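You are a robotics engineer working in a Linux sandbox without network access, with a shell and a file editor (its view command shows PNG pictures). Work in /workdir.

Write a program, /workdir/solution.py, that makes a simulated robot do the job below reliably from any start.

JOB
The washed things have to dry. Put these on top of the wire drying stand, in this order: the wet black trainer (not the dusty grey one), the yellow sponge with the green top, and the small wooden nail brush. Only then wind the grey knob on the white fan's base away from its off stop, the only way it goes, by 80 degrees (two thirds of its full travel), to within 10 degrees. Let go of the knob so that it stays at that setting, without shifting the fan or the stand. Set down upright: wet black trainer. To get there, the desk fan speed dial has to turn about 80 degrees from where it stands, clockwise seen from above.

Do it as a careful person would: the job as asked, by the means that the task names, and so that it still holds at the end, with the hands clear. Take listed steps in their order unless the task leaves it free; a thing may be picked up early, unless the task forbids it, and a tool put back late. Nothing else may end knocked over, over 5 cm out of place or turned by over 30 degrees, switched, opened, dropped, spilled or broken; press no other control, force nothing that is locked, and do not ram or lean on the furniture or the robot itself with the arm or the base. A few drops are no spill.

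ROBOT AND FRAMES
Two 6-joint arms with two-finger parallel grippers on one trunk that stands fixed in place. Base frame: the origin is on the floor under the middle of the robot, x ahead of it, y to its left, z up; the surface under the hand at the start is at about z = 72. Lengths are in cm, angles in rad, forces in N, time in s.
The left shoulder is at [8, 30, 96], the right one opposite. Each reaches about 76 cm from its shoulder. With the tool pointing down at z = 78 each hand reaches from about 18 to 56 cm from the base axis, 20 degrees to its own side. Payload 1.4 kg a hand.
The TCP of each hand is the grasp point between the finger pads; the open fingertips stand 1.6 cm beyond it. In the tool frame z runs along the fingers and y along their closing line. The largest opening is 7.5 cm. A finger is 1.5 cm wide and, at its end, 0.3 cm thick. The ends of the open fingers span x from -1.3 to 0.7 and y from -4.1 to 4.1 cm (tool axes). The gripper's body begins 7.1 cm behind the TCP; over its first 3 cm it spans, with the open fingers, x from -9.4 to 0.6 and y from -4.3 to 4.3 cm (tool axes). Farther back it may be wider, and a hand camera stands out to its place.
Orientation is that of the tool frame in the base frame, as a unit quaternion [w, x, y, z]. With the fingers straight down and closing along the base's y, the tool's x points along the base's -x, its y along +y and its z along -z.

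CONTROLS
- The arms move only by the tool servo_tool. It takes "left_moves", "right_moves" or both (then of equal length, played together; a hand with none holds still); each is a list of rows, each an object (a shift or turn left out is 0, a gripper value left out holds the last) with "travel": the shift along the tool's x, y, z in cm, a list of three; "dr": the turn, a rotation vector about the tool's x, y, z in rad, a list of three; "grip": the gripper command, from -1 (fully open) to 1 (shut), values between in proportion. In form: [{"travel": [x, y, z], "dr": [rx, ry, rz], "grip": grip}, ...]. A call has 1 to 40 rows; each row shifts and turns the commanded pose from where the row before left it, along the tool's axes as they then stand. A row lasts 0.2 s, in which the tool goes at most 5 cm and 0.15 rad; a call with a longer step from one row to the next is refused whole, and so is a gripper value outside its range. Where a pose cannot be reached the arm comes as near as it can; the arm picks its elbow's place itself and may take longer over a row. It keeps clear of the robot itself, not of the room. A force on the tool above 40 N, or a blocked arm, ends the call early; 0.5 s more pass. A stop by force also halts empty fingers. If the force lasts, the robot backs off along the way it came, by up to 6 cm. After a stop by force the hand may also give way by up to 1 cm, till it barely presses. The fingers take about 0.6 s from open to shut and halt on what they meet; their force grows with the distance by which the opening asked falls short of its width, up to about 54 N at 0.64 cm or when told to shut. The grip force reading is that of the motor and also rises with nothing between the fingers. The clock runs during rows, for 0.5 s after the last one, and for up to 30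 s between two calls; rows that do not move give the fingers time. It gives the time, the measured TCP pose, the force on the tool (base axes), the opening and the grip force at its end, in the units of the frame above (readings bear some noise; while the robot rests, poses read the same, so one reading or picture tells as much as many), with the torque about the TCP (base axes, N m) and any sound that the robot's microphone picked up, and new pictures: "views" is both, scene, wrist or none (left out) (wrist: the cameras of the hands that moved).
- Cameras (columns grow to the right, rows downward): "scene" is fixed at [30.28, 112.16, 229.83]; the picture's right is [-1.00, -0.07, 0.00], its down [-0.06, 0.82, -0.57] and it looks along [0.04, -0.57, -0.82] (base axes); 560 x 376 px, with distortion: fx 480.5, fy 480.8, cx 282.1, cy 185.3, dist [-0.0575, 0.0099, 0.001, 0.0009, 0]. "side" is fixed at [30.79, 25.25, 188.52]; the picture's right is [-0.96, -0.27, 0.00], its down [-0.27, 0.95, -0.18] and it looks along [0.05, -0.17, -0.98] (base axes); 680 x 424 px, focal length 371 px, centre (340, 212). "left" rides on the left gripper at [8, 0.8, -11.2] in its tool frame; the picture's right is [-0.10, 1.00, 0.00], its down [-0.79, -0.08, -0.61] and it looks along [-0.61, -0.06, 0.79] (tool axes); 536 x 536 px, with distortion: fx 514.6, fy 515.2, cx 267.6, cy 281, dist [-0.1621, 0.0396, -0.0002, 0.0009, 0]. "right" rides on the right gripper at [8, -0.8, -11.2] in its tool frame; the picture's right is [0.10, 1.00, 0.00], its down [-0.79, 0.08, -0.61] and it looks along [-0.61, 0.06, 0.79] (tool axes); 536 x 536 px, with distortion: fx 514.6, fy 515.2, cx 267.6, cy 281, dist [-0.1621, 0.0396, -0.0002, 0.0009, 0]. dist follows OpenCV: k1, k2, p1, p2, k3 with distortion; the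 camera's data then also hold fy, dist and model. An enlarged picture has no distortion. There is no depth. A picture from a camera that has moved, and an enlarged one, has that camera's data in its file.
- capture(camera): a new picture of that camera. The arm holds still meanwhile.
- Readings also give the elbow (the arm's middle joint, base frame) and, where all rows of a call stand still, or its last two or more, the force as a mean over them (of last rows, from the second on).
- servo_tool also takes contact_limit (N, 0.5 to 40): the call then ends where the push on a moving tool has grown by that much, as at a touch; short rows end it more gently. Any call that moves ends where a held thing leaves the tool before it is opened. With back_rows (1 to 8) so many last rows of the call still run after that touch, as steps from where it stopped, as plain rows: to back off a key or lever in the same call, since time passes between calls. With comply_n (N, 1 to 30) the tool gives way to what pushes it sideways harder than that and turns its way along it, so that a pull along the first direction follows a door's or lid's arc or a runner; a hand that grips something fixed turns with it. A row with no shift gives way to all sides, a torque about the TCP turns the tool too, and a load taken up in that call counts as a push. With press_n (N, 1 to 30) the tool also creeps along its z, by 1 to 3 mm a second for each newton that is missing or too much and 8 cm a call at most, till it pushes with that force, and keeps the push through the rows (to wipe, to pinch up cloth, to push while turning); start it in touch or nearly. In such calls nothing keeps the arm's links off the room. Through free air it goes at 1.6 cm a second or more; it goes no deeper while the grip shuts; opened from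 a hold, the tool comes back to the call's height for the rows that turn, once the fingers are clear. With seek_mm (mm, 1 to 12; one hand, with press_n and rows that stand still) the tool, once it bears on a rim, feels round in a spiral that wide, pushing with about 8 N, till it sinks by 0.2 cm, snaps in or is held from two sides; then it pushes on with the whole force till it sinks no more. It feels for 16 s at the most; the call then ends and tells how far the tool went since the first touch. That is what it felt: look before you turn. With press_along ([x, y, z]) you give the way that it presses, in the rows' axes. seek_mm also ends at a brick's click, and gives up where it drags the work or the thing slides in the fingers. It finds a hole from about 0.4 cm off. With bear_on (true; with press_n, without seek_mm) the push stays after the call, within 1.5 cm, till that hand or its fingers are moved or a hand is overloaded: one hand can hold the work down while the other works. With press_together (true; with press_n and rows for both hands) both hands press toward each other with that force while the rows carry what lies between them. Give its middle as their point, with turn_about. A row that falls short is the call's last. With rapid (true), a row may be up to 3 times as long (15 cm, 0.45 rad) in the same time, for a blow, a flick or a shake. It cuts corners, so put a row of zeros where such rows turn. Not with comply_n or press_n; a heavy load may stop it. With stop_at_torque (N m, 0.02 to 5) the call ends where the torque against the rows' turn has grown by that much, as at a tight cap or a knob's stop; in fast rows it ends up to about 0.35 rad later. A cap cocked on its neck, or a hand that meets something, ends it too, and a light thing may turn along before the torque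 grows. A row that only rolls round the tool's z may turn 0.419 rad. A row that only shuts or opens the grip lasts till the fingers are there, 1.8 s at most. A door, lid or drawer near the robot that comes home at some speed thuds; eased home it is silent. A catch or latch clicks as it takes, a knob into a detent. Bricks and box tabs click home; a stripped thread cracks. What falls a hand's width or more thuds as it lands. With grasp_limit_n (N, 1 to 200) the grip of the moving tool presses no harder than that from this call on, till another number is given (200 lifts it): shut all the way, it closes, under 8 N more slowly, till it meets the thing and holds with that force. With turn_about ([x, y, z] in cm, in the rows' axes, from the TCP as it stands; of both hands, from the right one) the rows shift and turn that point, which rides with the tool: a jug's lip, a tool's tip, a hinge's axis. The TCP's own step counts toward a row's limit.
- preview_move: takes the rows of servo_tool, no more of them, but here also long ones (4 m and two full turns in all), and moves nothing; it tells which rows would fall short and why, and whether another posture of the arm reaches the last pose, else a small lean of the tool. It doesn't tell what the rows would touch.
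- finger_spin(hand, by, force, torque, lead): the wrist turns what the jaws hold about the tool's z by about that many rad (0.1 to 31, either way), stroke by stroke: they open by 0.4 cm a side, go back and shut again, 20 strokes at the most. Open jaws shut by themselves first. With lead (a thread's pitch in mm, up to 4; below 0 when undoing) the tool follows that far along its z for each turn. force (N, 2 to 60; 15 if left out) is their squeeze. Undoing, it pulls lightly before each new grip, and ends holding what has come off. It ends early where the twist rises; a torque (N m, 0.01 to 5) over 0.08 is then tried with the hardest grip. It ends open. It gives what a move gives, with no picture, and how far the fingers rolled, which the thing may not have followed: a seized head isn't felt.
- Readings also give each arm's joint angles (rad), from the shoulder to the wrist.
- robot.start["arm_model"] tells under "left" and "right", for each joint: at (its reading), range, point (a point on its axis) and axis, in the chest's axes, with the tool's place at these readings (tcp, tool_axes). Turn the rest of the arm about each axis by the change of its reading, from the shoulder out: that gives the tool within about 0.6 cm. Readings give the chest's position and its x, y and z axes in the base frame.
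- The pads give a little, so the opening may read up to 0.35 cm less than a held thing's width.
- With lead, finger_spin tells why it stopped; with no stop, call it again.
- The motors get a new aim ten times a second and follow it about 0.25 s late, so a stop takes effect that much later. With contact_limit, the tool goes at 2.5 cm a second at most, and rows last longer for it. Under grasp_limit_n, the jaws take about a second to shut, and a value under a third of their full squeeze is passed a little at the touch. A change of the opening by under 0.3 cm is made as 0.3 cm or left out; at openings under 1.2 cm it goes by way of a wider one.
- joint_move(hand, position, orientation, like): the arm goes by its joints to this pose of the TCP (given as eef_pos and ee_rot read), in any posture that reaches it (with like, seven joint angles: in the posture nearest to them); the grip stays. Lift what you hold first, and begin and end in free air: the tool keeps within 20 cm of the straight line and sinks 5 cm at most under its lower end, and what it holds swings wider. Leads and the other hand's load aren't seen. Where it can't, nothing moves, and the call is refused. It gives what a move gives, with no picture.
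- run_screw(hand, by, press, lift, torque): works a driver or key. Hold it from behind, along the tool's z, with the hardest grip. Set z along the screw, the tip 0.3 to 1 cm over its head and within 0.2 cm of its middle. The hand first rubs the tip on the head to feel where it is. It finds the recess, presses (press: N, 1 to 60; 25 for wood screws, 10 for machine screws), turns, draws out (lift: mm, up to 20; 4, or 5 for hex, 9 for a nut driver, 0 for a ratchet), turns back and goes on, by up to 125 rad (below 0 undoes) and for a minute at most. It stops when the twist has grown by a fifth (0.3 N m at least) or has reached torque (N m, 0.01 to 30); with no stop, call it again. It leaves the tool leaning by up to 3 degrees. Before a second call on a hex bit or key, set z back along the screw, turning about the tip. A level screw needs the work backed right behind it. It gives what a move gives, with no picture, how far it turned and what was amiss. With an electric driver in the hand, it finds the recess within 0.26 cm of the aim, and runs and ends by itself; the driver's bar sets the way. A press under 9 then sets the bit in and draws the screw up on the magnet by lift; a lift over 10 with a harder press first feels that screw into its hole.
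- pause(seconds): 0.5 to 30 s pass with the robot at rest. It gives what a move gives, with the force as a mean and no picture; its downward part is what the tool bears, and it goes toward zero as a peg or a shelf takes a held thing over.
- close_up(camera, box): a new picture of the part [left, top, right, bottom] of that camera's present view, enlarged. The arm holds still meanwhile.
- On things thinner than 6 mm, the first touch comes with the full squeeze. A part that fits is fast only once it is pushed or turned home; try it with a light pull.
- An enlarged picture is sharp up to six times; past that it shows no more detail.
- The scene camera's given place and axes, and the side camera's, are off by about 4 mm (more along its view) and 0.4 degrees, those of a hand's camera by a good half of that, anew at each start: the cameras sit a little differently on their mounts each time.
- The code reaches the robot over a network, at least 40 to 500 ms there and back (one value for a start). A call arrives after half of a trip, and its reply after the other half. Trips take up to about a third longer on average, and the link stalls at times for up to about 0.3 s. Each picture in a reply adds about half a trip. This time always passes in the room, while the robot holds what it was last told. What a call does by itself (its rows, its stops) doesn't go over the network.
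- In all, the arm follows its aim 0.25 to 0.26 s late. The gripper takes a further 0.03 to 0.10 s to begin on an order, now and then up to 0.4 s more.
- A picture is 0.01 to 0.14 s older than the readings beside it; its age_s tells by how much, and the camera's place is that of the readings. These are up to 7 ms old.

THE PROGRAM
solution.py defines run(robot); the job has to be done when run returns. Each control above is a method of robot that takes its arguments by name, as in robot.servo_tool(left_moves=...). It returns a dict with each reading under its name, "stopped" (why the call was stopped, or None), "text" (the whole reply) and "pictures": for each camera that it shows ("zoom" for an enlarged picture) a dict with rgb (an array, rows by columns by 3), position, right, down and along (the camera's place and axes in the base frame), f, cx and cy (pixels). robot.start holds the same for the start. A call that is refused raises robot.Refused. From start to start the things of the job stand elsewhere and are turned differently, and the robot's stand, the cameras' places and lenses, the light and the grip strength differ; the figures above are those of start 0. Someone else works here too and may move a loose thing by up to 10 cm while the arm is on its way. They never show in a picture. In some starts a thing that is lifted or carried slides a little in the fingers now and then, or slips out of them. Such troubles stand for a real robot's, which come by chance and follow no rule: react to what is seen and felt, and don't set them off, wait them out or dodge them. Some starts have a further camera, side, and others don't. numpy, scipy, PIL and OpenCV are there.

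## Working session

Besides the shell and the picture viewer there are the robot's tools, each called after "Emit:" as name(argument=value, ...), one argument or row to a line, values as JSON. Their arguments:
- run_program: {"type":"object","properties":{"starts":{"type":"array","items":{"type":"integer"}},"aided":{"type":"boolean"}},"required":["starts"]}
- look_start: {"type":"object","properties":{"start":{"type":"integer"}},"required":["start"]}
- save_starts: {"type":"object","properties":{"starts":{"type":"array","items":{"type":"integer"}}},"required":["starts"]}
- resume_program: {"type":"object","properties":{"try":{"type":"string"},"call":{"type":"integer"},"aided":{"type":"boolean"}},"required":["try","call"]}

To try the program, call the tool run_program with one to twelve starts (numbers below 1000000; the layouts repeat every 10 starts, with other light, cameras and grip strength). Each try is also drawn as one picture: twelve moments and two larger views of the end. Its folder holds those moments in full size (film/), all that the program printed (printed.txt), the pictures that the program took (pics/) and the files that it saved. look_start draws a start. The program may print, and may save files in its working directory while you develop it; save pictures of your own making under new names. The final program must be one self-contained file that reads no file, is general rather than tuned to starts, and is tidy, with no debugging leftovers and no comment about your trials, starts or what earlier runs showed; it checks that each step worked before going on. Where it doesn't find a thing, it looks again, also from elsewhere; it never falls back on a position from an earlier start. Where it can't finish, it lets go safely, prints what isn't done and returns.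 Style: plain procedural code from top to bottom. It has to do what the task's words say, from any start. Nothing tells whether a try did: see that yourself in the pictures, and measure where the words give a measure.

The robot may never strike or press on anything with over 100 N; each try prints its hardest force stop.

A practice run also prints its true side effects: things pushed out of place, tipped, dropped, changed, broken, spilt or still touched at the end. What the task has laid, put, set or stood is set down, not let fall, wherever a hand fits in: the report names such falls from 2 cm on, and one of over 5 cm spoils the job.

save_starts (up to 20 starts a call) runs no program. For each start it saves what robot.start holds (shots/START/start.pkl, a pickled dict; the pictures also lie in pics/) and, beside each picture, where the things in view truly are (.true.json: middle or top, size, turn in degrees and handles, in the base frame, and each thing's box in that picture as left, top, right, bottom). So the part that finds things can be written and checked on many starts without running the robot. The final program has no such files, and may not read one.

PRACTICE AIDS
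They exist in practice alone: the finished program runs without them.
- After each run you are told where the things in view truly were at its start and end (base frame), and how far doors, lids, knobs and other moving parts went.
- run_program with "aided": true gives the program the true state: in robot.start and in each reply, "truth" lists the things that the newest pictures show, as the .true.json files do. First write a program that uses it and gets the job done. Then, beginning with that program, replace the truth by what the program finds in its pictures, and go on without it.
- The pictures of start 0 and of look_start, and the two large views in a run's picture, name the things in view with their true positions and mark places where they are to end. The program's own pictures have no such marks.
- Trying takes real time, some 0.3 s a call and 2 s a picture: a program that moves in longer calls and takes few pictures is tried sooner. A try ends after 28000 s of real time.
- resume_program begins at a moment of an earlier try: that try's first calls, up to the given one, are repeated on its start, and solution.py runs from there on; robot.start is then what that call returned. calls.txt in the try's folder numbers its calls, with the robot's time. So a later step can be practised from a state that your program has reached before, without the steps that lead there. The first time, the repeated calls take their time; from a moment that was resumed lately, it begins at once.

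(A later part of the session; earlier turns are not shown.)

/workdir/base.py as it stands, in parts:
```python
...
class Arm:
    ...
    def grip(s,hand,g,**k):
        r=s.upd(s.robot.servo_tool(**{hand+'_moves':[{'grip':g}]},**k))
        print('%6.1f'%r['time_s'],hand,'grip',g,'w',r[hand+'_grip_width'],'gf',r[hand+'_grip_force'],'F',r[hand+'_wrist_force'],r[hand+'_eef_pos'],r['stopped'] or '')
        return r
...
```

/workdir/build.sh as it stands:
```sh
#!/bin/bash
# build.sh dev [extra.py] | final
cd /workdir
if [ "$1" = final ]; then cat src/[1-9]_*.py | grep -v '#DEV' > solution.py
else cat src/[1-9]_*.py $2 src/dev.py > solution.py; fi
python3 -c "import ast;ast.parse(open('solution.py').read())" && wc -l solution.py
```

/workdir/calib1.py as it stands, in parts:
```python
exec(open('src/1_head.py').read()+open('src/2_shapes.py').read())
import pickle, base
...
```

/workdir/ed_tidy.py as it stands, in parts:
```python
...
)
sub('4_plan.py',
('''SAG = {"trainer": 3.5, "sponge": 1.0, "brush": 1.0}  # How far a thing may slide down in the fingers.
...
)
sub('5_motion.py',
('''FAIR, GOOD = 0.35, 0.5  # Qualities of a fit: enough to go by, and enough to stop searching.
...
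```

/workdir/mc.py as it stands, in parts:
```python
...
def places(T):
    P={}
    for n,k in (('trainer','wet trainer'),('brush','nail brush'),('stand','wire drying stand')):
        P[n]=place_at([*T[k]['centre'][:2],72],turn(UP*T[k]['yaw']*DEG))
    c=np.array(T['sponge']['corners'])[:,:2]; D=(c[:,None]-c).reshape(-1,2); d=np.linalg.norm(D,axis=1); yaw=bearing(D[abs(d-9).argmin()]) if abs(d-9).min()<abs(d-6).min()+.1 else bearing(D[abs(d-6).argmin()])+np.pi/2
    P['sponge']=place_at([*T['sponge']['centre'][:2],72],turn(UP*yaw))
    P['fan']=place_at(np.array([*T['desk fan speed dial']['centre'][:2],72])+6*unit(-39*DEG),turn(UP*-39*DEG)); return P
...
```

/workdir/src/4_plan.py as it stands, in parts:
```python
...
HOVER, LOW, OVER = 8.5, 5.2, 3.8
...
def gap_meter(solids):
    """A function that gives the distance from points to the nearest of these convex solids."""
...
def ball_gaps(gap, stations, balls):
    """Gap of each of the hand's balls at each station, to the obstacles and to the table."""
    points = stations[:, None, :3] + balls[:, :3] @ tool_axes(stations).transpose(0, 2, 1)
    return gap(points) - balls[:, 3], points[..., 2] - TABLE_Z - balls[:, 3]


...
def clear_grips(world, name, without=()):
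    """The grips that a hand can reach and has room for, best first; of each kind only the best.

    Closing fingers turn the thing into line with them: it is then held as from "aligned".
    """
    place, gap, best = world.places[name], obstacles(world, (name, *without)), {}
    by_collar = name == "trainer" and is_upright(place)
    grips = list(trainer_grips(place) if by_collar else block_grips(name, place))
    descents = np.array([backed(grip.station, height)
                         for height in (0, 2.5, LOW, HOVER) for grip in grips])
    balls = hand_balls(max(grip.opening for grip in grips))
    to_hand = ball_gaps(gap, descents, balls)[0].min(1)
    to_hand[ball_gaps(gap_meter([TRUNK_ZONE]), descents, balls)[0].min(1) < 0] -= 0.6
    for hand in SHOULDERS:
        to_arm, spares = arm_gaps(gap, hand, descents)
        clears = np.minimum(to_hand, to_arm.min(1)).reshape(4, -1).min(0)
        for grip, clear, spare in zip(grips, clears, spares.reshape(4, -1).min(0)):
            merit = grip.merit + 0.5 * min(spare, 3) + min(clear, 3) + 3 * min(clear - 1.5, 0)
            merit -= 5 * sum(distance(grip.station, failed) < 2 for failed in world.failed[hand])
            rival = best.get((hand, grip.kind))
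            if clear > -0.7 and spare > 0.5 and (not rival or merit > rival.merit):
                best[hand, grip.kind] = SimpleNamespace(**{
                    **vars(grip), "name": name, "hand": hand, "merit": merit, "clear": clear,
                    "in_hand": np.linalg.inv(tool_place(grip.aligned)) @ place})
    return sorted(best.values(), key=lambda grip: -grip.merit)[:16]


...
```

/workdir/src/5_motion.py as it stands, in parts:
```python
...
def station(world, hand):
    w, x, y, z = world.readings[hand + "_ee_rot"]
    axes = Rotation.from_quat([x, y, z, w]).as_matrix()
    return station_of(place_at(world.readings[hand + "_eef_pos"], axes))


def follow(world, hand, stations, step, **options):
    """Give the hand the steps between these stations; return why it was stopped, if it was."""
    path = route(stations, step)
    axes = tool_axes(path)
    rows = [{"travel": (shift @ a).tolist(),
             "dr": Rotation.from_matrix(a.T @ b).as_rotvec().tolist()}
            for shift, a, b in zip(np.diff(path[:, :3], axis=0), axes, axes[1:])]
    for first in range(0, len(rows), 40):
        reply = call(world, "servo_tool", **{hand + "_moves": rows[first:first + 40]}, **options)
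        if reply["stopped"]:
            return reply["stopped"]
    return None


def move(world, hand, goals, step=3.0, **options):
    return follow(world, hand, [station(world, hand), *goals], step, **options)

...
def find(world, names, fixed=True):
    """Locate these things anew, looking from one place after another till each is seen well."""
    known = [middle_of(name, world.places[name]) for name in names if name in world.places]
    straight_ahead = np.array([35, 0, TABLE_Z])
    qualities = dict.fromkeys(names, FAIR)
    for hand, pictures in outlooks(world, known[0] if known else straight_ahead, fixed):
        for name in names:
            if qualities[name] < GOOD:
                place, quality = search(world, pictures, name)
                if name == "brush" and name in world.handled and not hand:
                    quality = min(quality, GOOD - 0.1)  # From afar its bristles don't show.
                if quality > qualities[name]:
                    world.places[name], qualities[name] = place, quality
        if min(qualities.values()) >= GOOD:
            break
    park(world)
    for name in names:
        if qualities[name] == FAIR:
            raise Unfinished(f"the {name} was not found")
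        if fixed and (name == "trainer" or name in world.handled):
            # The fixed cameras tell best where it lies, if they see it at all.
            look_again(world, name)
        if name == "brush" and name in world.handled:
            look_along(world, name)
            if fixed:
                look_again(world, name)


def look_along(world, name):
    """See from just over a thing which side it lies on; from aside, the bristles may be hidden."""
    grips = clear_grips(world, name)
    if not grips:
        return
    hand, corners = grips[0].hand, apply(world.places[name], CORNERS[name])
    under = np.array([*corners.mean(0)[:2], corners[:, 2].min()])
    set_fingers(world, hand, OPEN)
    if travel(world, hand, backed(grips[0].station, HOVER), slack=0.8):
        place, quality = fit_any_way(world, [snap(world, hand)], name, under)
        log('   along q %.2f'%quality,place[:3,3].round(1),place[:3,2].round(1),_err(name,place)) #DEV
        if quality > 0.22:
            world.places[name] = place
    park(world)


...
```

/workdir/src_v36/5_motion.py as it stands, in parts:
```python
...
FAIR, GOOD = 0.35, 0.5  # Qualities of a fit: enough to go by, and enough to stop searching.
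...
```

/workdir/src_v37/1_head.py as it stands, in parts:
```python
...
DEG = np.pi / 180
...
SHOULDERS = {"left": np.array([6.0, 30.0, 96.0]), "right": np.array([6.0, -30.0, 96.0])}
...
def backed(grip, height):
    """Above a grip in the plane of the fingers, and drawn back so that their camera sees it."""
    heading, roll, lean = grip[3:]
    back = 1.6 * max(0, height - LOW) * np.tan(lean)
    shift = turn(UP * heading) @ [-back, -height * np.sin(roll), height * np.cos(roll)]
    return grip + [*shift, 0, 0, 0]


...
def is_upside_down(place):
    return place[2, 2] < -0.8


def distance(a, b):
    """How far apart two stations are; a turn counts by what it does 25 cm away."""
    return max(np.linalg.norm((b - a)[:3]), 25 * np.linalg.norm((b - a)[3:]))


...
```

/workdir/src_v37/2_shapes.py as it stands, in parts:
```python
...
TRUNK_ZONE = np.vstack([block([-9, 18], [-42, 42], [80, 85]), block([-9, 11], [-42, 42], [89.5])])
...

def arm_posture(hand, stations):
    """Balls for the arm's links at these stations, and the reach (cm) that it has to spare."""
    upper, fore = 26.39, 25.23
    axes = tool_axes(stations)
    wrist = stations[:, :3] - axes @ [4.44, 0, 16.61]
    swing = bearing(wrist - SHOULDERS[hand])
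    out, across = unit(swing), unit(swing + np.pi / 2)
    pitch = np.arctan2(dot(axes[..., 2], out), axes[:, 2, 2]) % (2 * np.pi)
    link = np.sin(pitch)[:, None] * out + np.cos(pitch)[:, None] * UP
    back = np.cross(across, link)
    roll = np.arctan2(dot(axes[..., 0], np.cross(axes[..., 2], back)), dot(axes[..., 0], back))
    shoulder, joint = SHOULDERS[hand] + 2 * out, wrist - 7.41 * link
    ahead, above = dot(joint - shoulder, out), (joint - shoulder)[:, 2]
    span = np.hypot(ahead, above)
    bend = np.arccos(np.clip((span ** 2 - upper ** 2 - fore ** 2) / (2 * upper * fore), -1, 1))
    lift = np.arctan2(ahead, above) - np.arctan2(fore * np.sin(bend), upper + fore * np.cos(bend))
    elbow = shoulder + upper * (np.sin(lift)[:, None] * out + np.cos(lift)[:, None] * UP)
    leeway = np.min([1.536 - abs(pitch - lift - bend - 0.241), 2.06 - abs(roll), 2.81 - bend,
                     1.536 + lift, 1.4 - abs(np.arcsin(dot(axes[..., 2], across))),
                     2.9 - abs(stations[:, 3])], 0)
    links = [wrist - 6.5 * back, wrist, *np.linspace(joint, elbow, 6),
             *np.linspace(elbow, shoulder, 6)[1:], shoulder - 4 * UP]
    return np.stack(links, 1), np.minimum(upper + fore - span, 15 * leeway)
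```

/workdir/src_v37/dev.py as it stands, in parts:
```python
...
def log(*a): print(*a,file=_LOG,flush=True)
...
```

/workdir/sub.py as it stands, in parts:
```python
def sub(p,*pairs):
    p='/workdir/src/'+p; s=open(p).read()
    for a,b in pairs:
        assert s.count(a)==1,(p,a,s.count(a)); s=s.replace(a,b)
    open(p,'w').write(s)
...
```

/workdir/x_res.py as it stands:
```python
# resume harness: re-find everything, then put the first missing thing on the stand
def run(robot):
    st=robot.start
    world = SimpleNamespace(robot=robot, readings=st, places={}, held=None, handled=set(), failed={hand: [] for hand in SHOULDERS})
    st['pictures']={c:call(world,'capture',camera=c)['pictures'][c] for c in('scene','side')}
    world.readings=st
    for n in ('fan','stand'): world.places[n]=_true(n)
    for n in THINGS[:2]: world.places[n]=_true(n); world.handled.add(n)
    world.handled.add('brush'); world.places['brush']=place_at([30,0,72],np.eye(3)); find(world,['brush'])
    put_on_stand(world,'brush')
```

```bash
cd /workdir && grep -nE "^ *[0-9]+.*(71[6-9]|72[0-9])\.[0-9]" runs/067_start173/calls.txt | cut -c1-400 | head; ls runs/067_start173; grep -vE "^ +path|fit (open|fingers)" runs/068_start178/log.txt | cut -c1-130 | head -75
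```

```text
285:285 716.7 s servo_tool
286:286 717.7 s servo_tool
287:287 719.1 s servo_tool
288:288 720.1 s servo_tool
289:289 727.0 s servo_tool
calls.txt
film
film.png
fits.jpg
log.txt
pics
printed.txt
rec.pkl
solution.py
 206.2 r n13  21.5 -32.8 100.0 -10.2 0.6 16.2 w 0.0 F [-1 -2  1]  
   search brush #3 q 0.65 (array([28.6, -0.2, 72. ]), array([0., 0., 1.])) err [0.5 0.3 0.  2.3] tilt 180
 214.9 l n1 grip -1.00 20.8 33.4 100.2 10.2 0.2 15.0 w 7.49 F [0 0 1]  
 218.1 l n11  21.9 10.1 101.4 -50.9 0.0 0.6 w 7.49 F [-2  5 -3]  
   search brush #4 q 0.83 (array([27.3,  0.8, 75.3]), array([ 0., -0., -1.])) err [-0.8  1.3  3.3  2.5] tilt 180
 224.3 l n11  21.2 32.9 100.2 9.3 0.4 14.3 w 7.49 F [ 2 -1  2]  
   fit brush #6 q 0.81 up [ 0. -0.] moved 2.1 err [ 0.4 -0.2  3.3  1.2] tilt 180
   fit brush #8 q 0.82 up [ 0. -0.] moved 0.1 err [ 0.4 -0.3  3.3  0.4] tilt 180
   search brush #10 q 0.64 (array([28.5, -0.2, 72. ]), array([0., 0., 1.])) err [0.4 0.3 0.  2.1] tilt 180
 235.0 l n1 grip -1.00 21.2 32.9 100.2 9.3 0.4 14.3 w 7.49 F [ 1 -1  1]  
 238.2 l n11  21.1 9.5 101.3 -53.2 0.4 0.3 w 7.49 F [-3  6 -4]  
   search brush #11 q 0.84 (array([27.2,  0.8, 75.3]), array([ 0., -0., -1.])) err [-0.9  1.3  3.3  4.9] tilt 180
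 244.1 l n11  21.1 32.9 100.0 9.4 0.2 14.6 w 7.49 F [ 1 -1  2]  
   fit brush #13 q 0.80 up [ 0. -0.] moved 2.3 err [ 0.4 -0.3  3.3  1. ] tilt 180
   fit brush #15 q 0.82 up [ 0. -0.] moved 0.1 err [ 0.4 -0.3  3.3  0.8] tilt 180
   search brush #17 q 0.66 (array([28.6, -0.2, 72. ]), array([0., 0., 1.])) err [0.5 0.3 0.  2.8] tilt 180
 253.3 l n1 grip -1.00 21.1 32.9 99.9 9.4 0.2 14.5 w 7.49 F [ 1 -1  1]  
 256.5 l n11  21.1 9.6 101.1 -53.4 0.1 0.7 w 7.49 F [-2  4 -3]  
   search brush #18 q 0.84 (array([27.3,  0.8, 75.3]), array([ 0., -0., -1.])) err [-0.8  1.3  3.3  3.4] tilt 180
 261.6 l n11  21.2 32.9 100.1 9.9 0.6 14.4 w 7.49 F [ 3 -1  2]  
   fit brush #20 q 0.82 up [ 0. -0.] moved 2.2 err [ 0.4 -0.3  3.3  1.2] tilt 180
   fit brush #22 q 0.82 up [ 0. -0.] moved 0.1 err [ 0.4 -0.3  3.3  0.8] tilt 180
 264.1 l n1 grip -1.00 21.2 32.9 100.1 9.9 0.6 14.4 w 7.49 F [ 2 -2  2]  
 267.3 l n11  20.9 9.6 101.1 -53.7 0.5 1.0 w 7.49 F [-2  2 -2]  
   search brush #23 q 0.84 (array([27.4,  0.8, 75.3]), array([ 0., -0., -1.])) err [-0.7  1.3  3.3  2.9] tilt 180
 273.4 l n11  21.2 32.8 100.2 9.7 0.6 14.2 w 7.49 F [ 2 -1  3]  
 274.5 l n1 grip -1.00 21.2 32.8 100.2 9.7 0.6 14.2 w 7.49 F [ 2 -1  2]  
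 280.2 l n22  28.2 5.2 82.5 -132.2 15.3 34.5 w 7.49 F [-5  2  0]  
   along q 0.23 [24.4  0.4 73.8] [-1.  -0.2  0. ] err [-3.7  0.9  1.8 74.5] tilt 180
 286.9 l n23  21.0 33.0 99.8 9.5 0.3 14.8 w 7.49 F [-2 -2 -4]  
== plan brush RIGHTING ('left', '22.8 0.0 75.3 -75.5 -15.0 14.0', '-2.4', '->', '44.0 30.0 75.0 0.0 -60.0 14.0', '13.3')
 290.3 l n1 grip -1.00 21.0 33.0 99.8 9.5 0.3 14.9 w 7.49 F [-2 -1 -1]  
 294.6 l n16  24.8 2.0 84.1 -74.9 -15.1 14.0 w 7.49 F [-4  6  0]  
   fit brush #25 q -0.03 up [-52. -24.] moved 6.3 err [-1.1  4.9 -1.4 85.1] tilt 180
 295.7 l n1 grip -1.00 24.8 2.0 84.1 -74.8 -15.1 14.0 w 7.49 F [-3  3  0]  
 297.5 l n6  25.8 2.1 87.6 -75.0 -15.3 13.2 w 7.49 F [ 0  0 -2]  
 298.3 l n1 grip -1.00 25.8 2.1 87.6 -75.0 -15.3 13.2 w 7.49 F [ 0 -1 -2]  
 300.5 l n8  26.6 3.9 92.2 -74.9 -15.3 14.3 w 7.49 F [ 2 -2 -2]  
 304.6 l n14  21.1 33.0 100.1 9.9 -1.0 15.1 w 7.49 F [-3 -2 -4]  
   search brush #27 q 0.61 (array([28.5, -0.2, 72. ]), array([0., 0., 1.])) err [0.4 0.3 0.  2. ] tilt 180
 310.3 l n1 grip -1.00 21.1 33.0 100.1 9.9 -1.0 15.1 w 7.49 F [-1 -2 -2]  
 313.7 l n12  16.5 11.2 101.1 -60.3 0.1 0.2 w 7.49 F [-1  5 -3]  
   search brush #28 q 0.83 (array([27.7,  1.2, 75.3]), array([ 0., -0., -1.])) err [-0.4  1.7  3.3  2.5] tilt 180
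 318.9 l n12  21.3 33.0 100.3 9.5 0.3 15.2 w 7.49 F [ 1 -2  2]  
   fit brush #30 q 0.80 up [ 0. -0.] moved 2.3 err [ 0.4 -0.3  3.3  0.7] tilt 180
   fit brush #32 q 0.82 up [ 0. -0.] moved 0.1 err [ 0.4 -0.3  3.3  0.9] tilt 180
   search brush #34 q 0.64 (array([28.5, -0.2, 72. ]), array([0., 0., 1.])) err [0.4 0.3 0.  2.4] tilt 180
 326.2 l n1 grip -1.00 21.3 33.0 100.2 9.6 0.3 15.2 w 7.49 F [0 0 2]  
 329.2 l n11  20.9 9.6 101.1 -53.5 0.0 0.3 w 7.49 F [-3  4 -4]  
   search brush #35 q 0.84 (array([27.4,  0.9, 75.3]), array([ 0., -0., -1.])) err [-0.7  1.4  3.3  2.8] tilt 180
 334.4 l n11  21.1 32.9 100.3 9.6 0.2 14.4 w 7.49 F [ 0 -2 -1]  
   fit brush #37 q 0.80 up [ 0. -0.] moved 2.1 err [ 0.4 -0.3  3.3  1.1] tilt 180
   fit brush #39 q 0.82 up [ 0. -0.] moved 0.1 err [ 0.4 -0.2  3.3  0.8] tilt 180
 336.6 l n1 grip -1.00 21.1 32.9 100.3 9.6 0.2 14.4 w 7.49 F [ 1 -1  1]  
 339.8 l n11  21.1 9.6 101.0 -53.4 0.5 0.4 w 7.49 F [-2  3 -3]  
   search brush #40 q 0.85 (array([27.3,  0.8, 75.3]), array([ 0., -0., -1.])) err [-0.8  1.3  3.3  3.4] tilt 180
 345.8 l n11  21.1 32.8 100.0 9.8 0.2 14.3 w 7.49 F [ 3 -1  3]  
 347.0 l n1 grip -1.00 21.1 32.8 100.0 9.8 0.2 14.3 w 7.49 F [ 1 -1  2]  
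 352.9 l n22  27.9 5.2 82.5 -132.1 15.2 34.6 w 7.49 F [-2  0  2]  
   along q 0.23 [24.3  0.4 73.8] [-1.  -0.2  0. ] err [-3.8  0.9  1.8 72.7] tilt 180
 359.2 l n22  21.1 32.8 99.7 9.4 0.2 14.8 w 7.49 F [-1 -2 -4]  
== plan brush RIGHTING ('left', '22.8 -0.0 75.3 -77.3 -15.0 7.0', '-2.8', '->', '39.0 30.0 75.0 0.0 -60.0 7.0', '12.8')
 363.8 l n1 grip -1.00 21.1 32.8 99.7 9.5 0.1 14.9 w 7.49 F [-1 -2 -2]  
 368.6 l n17  25.0 1.4 84.0 -76.5 -14.9 7.2 w 7.49 F [-5  5  1]  
   fit brush #42 q 0.05 up [-57.  -9.] moved 5.0 err [-0.9  3.4 -0.8 69.4] tilt 180
 369.7 l n1 grip -1.00 25.1 1.3 84.0 -76.5 -14.9 7.4 w 7.49 F [-3  4  0]  
 371.5 l n6  26.1 1.6 87.3 -76.6 -15.3 6.4 w 7.49 F [ 0 -1 -2]  
 372.3 l n1 grip -1.00 26.1 1.6 87.3 -76.6 -15.3 6.4 w 7.49 F [ 0 -1 -2]  
 374.5 l n8  26.9 2.4 92.3 -76.8 -14.8 7.3 w 7.49 F [ 0 -2 -2]  
 378.4 l n14  21.1 32.9 99.8 10.3 -0.8 15.2 w 7.49 F [-1 -3 -2]  
   search brush #44 q 0.64 (array([28.6, -0.2, 72. ]), array([0., 0., 1.])) err [0.5 0.3 0.  2.3] tilt 180
 385.8 l n1 grip -1.00 21.1 32.9 99.9 10.3 -0.8 15.2 w 7.49 F [ 0 -1 -2]  
 389.2 l n12  16.4 11.2 101.5 -60.5 0.1 0.2 w 7.49 F [-1  4 -4]  
   search brush #45 q 0.82 (array([27.6,  1.3, 75.3]), array([ 0., -0., -1.])) err [-0.5  1.8  3.3  1.5] tilt 180
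 394.6 l n12  21.1 33.2 100.2 9.8 0.4 14.7 w 7.49 F [ 1 -1  2]  
```

```bash
cd /workdir && export OMP_NUM_THREADS=1 && cat > t44.py <<'EOF'
exec(open('dv.py').read())
import glob,re,ast
src=open('src/2_shapes.py').read(); src=src[src.index('def arm_posture'):].replace('def arm_posture','def ap').replace('np.minimum(upper + fore - span, 15 * leeway)','upper + fore - span'); exec(src)
R={}
for f in sorted(glob.glob('runs/05[0-9]*/log.txt')+glob.glob('runs/06[0-9]*/log.txt')):
    for l in open(f):
        m=re.match(r"== plan (\w+) (RIGHTING )?(\(.*\))",l)
        if not m: continue
        t=ast.literal_eval(m[3]); s=np.array(t[1].split(),float); s[3:]*=DEG; p=np.array(t[4].split(),float); p[3:]*=DEG
        sp=min(ap(t[0],np.array([s,backed(s,LOW),backed(s,HOVER)]))[1]); R.setdefault(m[1],[]).append((round(sp,1),f[5:17],t[0],t[1], round(float(ap(t[0],p[None])[1][0]),1)))
for k,v in R.items():
    v.sort(); print(k,len(v)); [print('  ',x) for x in v[:12]]; print('  spots',np.percentile([x[-1] for x in v],[0,5,25,50]))
EOF
python3 t44.py
```

```text
brush 140
   (np.float64(0.5), '067_start173', 'right', '34.7 30.3 74.5 79.3 -15.0 42.0', 3.3)
   (np.float64(0.6), '067_start173', 'right', '33.7 33.0 74.5 94.2 -15.0 49.0', 4.7)
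   (np.float64(0.6), '067_start173', 'right', '33.8 33.0 74.5 79.2 -15.0 49.0', 4.7)
   (np.float64(0.7), '064_start173', 'right', '35.0 30.5 75.1 3.1 28.0 35.0', 3.4)
   (np.float64(0.7), '064_start173', 'right', '35.3 30.4 75.1 3.3 28.0 35.0', 4.4)
   (np.float64(0.7), '067_start173', 'right', '33.4 32.9 75.1 94.1 -28.0 42.0', 3.5)
   (np.float64(0.8), '064_start173', 'right', '34.9 30.5 75.1 3.3 28.0 35.0', 3.4)
   (np.float64(0.8), '064_start173', 'right', '35.9 30.3 75.1 7.1 28.0 35.0', 4.4)
   (np.float64(0.9), '064_start173', 'right', '38.0 29.9 75.1 3.2 28.0 42.0', 4.5)
   (np.float64(0.9), '064_start173', 'right', '38.1 29.9 75.1 3.8 28.0 42.0', 3.2)
   (np.float64(0.9), '064_start173', 'right', '38.1 30.0 75.1 4.8 28.0 42.0', 4.5)
   (np.float64(1.0), '064_start173', 'right', '38.1 30.1 75.1 6.7 28.0 42.0', 4.5)
  spots [1.9 3.4 4.3 8.3]
sponge 50
   (np.float64(1.8), '055_start139', 'left', '38.9 -26.9 73.9 -83.6 0.0 49.0', 10.4)
   (np.float64(10.3), '057_start141', 'right', '48.7 -7.0 87.1 10.8 0.0 35.0', 4.9)
   (np.float64(16.7), '052_start139', 'right', '39.0 -32.6 77.5 82.3 0.0 28.0', 13.0)
   (np.float64(16.7), '057_start145', 'right', '47.9 -17.6 74.9 28.3 18.0 35.0', 4.8)
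   (np.float64(17.0), '057_start145', 'right', '48.6 -15.8 74.9 22.5 18.0 35.0', 4.6)
   (np.float64(17.8), '055_start139', 'left', '37.9 43.6 74.3 101.4 0.0 21.0', 3.8)
   (np.float64(17.8), '055_start139', 'left', '37.9 43.6 74.3 101.4 0.0 21.0', 4.6)
   (np.float64(19.5), '057_start147', 'right', '39.3 -33.4 74.3 -78.8 0.0 42.0', 2.8)
   (np.float64(20.0), '057_start147', 'right', '53.0 -19.6 73.9 -2.8 0.0 49.0', 10.8)
   (np.float64(22.1), '059_start152', 'right', '46.5 -23.2 74.3 8.0 0.0 35.0', 3.7)
   (np.float64(22.4), '062_start172', 'right', '46.0 -22.3 74.3 7.5 0.0 35.0', 3.4)
   (np.float64(22.7), '059_start142', 'right', '45.9 -22.9 74.3 9.3 0.0 35.0', 3.5)
  spots [2.8   3.18  3.725 4.15 ]
trainer 78
   (np.float64(5.6), '062_start176', 'left', '55.3 33.3 77.8 -46.9 -8.0 34.0', 5.0)
   (np.float64(5.8), '057_start142', 'left', '39.6 47.2 77.8 -78.7 -8.0 28.0', 5.4)
   (np.float64(5.9), '057_start148', 'left', '53.3 20.6 80.7 -44.7 -28.0 42.0', 18.2)
   (np.float64(6.1), '059_start152', 'left', '46.5 53.5 77.8 -76.5 8.0 22.0', 4.8)
   (np.float64(6.1), '059_start156', 'left', '54.6 32.3 77.8 -49.5 -8.0 34.0', 4.8)
   (np.float64(6.1), '060_start166', 'left', '54.4 34.3 77.8 -47.1 -8.0 34.0', 5.0)
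   (np.float64(6.2), '057_start149', 'left', '53.5 13.1 90.6 -29.7 -8.0 34.0', 5.0)
   (np.float64(6.3), '060_start163', 'left', '64.2 28.3 77.8 2.6 8.0 40.0', 5.1)
   (np.float64(6.4), '057_start146', 'left', '54.5 33.7 77.8 -46.2 -8.0 34.0', 5.1)
   (np.float64(6.6), '060_start163', 'left', '64.4 23.3 77.8 2.4 -8.0 40.0', 3.9)
   (np.float64(7.5), '057_start148', 'left', '54.7 21.4 80.7 -25.7 -28.0 35.0', 20.4)
   (np.float64(7.9), '057_start148', 'left', '53.2 21.1 80.7 -38.7 -28.0 42.0', 18.2)
  spots [3.6   3.885 5.    5.8  ]
```

```bash
cd /workdir && export OMP_NUM_THREADS=1 OPENBLAS_NUM_THREADS=1 && python3 - <<'EOF'
from sub import *
sub('4_plan.py',
 ('''    to_hand[ball_gaps(gap_meter([TRUNK_ZONE]), descents, balls)[0].min(1) < 0] -= 0.6
''','''    by_trunk = ball_gaps(gap_meter([TRUNK_ZONE]), descents[:len(grips)], balls)[0].min(1) < 0
'''),
 ('''        for grip, clear, spare in zip(grips, clears, spares.reshape(4, -1).min(0)):
            merit = grip.merit + 0.5 * min(spare, 3) + min(clear, 3) + 3 * min(clear - 1.5, 0)
            merit -= 5 * sum(distance(grip.station, failed) < 2 for failed in world.failed[hand])
''','''        for grip, clear, spare, tight in zip(grips, clears, spares.reshape(4, -1).min(0), by_trunk):
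            merit = grip.merit + 0.5 * min(spare, 3) + min(clear, 3) + 3 * min(clear - 1.5, 0)
            merit -= 5 * (tight + sum(distance(grip.station, at) < 2 for at in world.failed[hand]))
            in_reach = spare > 0.5 and np.linalg.norm(grip.station[:3] - SHOULDERS[hand]) < 66
'''),
 ('if clear > -0.7 and spare > 0.5 and (not rival','if clear > -0.7 and in_reach and (not rival'))
sub('5_motion.py',
 ('''        if reply["stopped"]:
            return reply["stopped"]
    return None
''','''        if reply["stopped"]:
            return reply["stopped"]
        if np.linalg.norm((station(world, hand) - path[:first + 41][-1])[:3]) > 4:
            log('   FELL SHORT',reply['text'][:300]) #DEV
            return "fell short"
    return None
'''),
 ('''        if name == "brush" and name in world.handled:
            look_along''','''        if name == "brush" and name in world.handled and not is_upside_down(world.places[name]):
            look_along'''),
 ('if quality > 0.22:\n            world.places[name] = place\n    park','if quality > FAIR:\n            world.places[name] = place\n    park'))
EOF
./build.sh dev x_res.py; awk 'length>100' src/[1-6]*.py | grep -v DEV
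```

```text
1595 solution.py
```

Emit:
resume_program(
  try="062_start173",
  call=93,
  aided=true,
)

```text
start 173: the program ran to its end; ended at 884 s after 252 calls; force stops 0; side effects: none; picture: runs/069_start173/film.png
truly, at the start (base frame, cm): wet trainer middle [49.3, 30.1, 77.5], turned 180.0 degrees; wire drying stand top [58.8, 0.8, 84.8], turned -180.0 degrees; sponge middle [33.5, -22.6, 73.6]; nail brush middle [28.6, 0.5, 73.7], turned 42.0 degrees; desk fan speed dial middle [61.3, -28.2, 76.7], turned to 0.0 degrees (shut 0.0, open 120.0); desk fan vanes middle [63.5, -30.0, 98.5], turned to -0.6 degrees (shut 0.0, open 180.0); desk fan middle [66.7, -32.6, 91.9], turned -129.0 degrees; wire drying stand middle [58.8, 0.8, 78.4], turned -180.0 degrees
truly, at the end (base frame, cm): wet trainer middle [53.4, 9.1, 90.3], turned 179.0 degrees; wire drying stand top [58.8, 0.8, 84.8], turned -180.0 degrees; sponge middle [49.5, -3.4, 86.4]; nail brush middle [56.8, -7.3, 86.5], turned -171.0 degrees; desk fan speed dial middle [61.3, -28.2, 76.7], turned to 0.0 degrees (shut 0.0, open 120.0); desk fan vanes middle [63.5, -30.0, 98.5], turned to -0.6 degrees (shut 0.0, open 180.0)
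truly, parts that move: desk fan speed dial turns from 0 (shut) to 120 (open) degrees: 0 at the start, 0 to 0 on the way, 0 at the end; desk fan vanes turns from 0 (shut) to 180 (open) degrees: -0.6 at the start, -0.6 to -0.6 on the way, -0.6 at the end
```

Emit:
resume_program(
  try="062_start178",
  call=84,
  aided=true,
)

```text
start 178: the program ran to its end; ended at 607 s after 203 calls; force stops 0; side effects: none; picture: runs/070_start178/film.png
truly, at the start (base frame, cm): wet trainer middle [36.9, 36.9, 77.5], turned 47.0 degrees; wire drying stand top [49.9, 3.6, 84.8], turned 176.0 degrees; sponge middle [30.0, -29.0, 73.6]; nail brush middle [24.9, 5.3, 73.7], turned 91.0 degrees; desk fan speed dial middle [56.3, -28.2, 76.7], turned to 0.0 degrees (shut 0.0, open 120.0); wire drying stand middle [49.9, 3.6, 78.4], turned 176.0 degrees; desk fan vanes middle [58.5, -30.0, 98.5], turned to -0.6 degrees (shut 0.0, open 180.0); desk fan middle [61.7, -32.6, 91.9], turned -129.0 degrees
truly, at the end (base frame, cm): wet trainer middle [55.0, 8.2, 90.3], turned -20.0 degrees; wire drying stand top [52.9, 2.6, 84.8], turned 178.0 degrees; sponge middle [45.0, -2.6, 86.4]; nail brush middle [54.5, -3.5, 86.5], turned -30.0 degrees; desk fan speed dial middle [56.3, -28.2, 76.7], turned to 0.0 degrees (shut 0.0, open 120.0); desk fan vanes middle [58.5, -30.0, 98.5], turned to -0.6 degrees (shut 0.0, open 180.0); desk fan middle [61.7, -32.6, 91.9], turned -129.0 degrees
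truly, parts that move: desk fan speed dial turns from 0 (shut) to 120 (open) degrees: 0 at the start, 0 to 0 on the way, 0 at the end; desk fan vanes turns from 0 (shut) to 180 (open) degrees: -0.6 at the start, -0.6 to -0.6 on the way, -0.6 at the end
```

```bash
cd /workdir; cp -r src src_v38; grep -B6 -A2 "truth wire drying" runs/070_start178/log.txt | cut -c1-140 | head -60; grep -E "== plan|FELL" runs/070_start178/log.txt runs/069_start173/log.txt | cut -c1-170
```

```text
      truth wet trainer [52.2, 9.1, 90.3] -20.0 0 
      truth sponge [43.5, -1.5, 86.4]   
 375.7 l n6  26.5 0.7 78.3 -133.6 15.0 27.4 w 6.16 F [-2  2  4]  
   aside -0.01
      truth wet trainer [55.0, 8.1, 90.3] -18.0 0 
      truth sponge [46.5, -2.6, 86.4]   
      truth wire drying stand [52.9, 2.6, 78.4] 178.0 0 
 377.8 l n5  27.4 -0.2 74.3 -134.1 15.4 27.2 w 6.16 F [-3  2  3]  
   target 27.3 -0.1 74.1 -133.7 15.0 28.0
runs/070_start178/log.txt:== plan brush RIGHTING ('left', '28.5 -0.8 74.1 -134.0 15.0 14.0', '-9.1', '->', '49.0 45.0 74.1 20.0 0.0 14.0', '0.2')
runs/070_start178/log.txt:   FELL SHORT time_s: 242.8
runs/070_start178/log.txt:== plan brush RIGHTING ('left', '28.1 -0.5 74.7 -133.5 28.0 35.0', '-11.8', '->', '49.0 45.0 74.3 20.0 0.0 35.0', '-2.3')
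runs/070_start178/log.txt:   FELL SHORT time_s: 289.4
runs/070_start178/log.txt:== plan brush RIGHTING ('left', '28.4 -0.7 74.1 -133.9 15.0 14.0', '-14.3', '->', '49.0 45.0 74.1 20.0 0.0 14.0', '-4.9')
runs/070_start178/log.txt:   FELL SHORT time_s: 339.1
runs/070_start178/log.txt:== plan brush RIGHTING ('left', '27.4 1.0 74.1 -133.1 15.0 28.0', '-8.2', '->', '49.0 45.0 74.1 20.0 0.0 28.0', '1.2')
runs/070_start178/log.txt:== plan brush RIGHTING ('left', '46.2 43.9 73.9 16.5 0.0 49.0', '12.7', '->', '34.0 30.0 79.3 80.0 0.0 -49.0', '26.9')
runs/070_start178/log.txt:== plan brush RIGHTING ('left', '46.5 53.1 73.9 14.4 0.0 49.0', '12.7', '->', '34.0 30.0 79.3 80.0 0.0 -49.0', '26.9')
runs/070_start178/log.txt:== plan brush ('left', '34.3 34.0 74.3 80.0 0.0 35.0', '3.0', '->', '54.2 -1.1 87.1 -21.0 0.0 35.0', '11.8')
runs/070_start178/log.txt:== plan brush ('left', '34.3 34.0 74.3 80.0 0.0 35.0', '3.0', '->', '54.6 -3.4 87.1 -30.1 0.0 35.0', '12.3')
runs/069_start173/log.txt:== plan brush RIGHTING ('left', '25.8 1.7 73.9 -125.5 0.0 49.0', '11.5', '->', '34.0 30.0 79.3 80.0 0.0 -49.0', '25.7')
runs/069_start173/log.txt:== plan brush RIGHTING ('left', '25.9 1.8 73.9 -110.7 0.0 49.0', '10.3', '->', '34.0 30.0 79.3 80.0 0.0 -49.0', '24.5')
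runs/069_start173/log.txt:== plan brush RIGHTING ('left', '25.8 1.7 73.9 -124.6 0.0 42.0', '10.2', '->', '34.0 30.0 79.3 80.0 0.0 -56.0', '24.1')
runs/069_start173/log.txt:== plan brush RIGHTING ('left', '25.8 -2.2 73.9 -124.5 0.0 49.0', '11.1', '->', '34.0 30.0 79.3 80.0 0.0 -49.0', '25.4')
runs/069_start173/log.txt:== plan brush RIGHTING ('left', '25.8 1.7 73.9 -111.9 0.0 42.0', '8.7', '->', '34.0 30.0 79.3 80.0 0.0 -56.0', '22.6')
runs/069_start173/log.txt:== plan brush RIGHTING ('left', '25.8 1.7 73.9 -126.7 0.0 49.0', '6.3', '->', '34.0 30.0 79.3 80.0 0.0 -49.0', '20.5')
runs/069_start173/log.txt:== plan brush RIGHTING ('left', '25.8 -2.3 73.9 -108.7 0.0 49.0', '10.2', '->', '34.0 30.0 79.3 80.0 0.0 -49.0', '24.4')
runs/069_start173/log.txt:== plan brush RIGHTING ('left', '25.8 1.7 73.9 -111.4 0.0 49.0', '5.2', '->', '34.0 30.0 79.3 80.0 0.0 -49.0', '19.4')
runs/069_start173/log.txt:== plan brush RIGHTING ('left', '25.8 1.7 73.9 -126.4 0.0 42.0', '5.3', '->', '34.0 30.0 79.3 80.0 0.0 -56.0', '19.3')
runs/069_start173/log.txt:== plan brush RIGHTING ('left', '25.9 -2.2 73.9 -123.9 0.0 42.0', '10.3', '->', '34.0 30.0 79.3 80.0 0.0 -56.0', '24.2')
runs/069_start173/log.txt:== plan brush None
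runs/069_start173/log.txt:== plan brush RIGHTING ('left', '34.2 34.5 74.3 80.6 0.0 42.0', '2.9', '->', '34.0 -25.0 74.3 -80.0 0.0 42.0', '13.9')
runs/069_start173/log.txt:== plan brush ('right', '35.0 -23.5 74.3 104.2 0.0 35.0', '3.0', '->', '58.8 -6.7 87.1 10.3 0.0 35.0', '13.0')
```

```bash
cd /workdir && ./build.sh dev
```

```text
1585 solution.py
```

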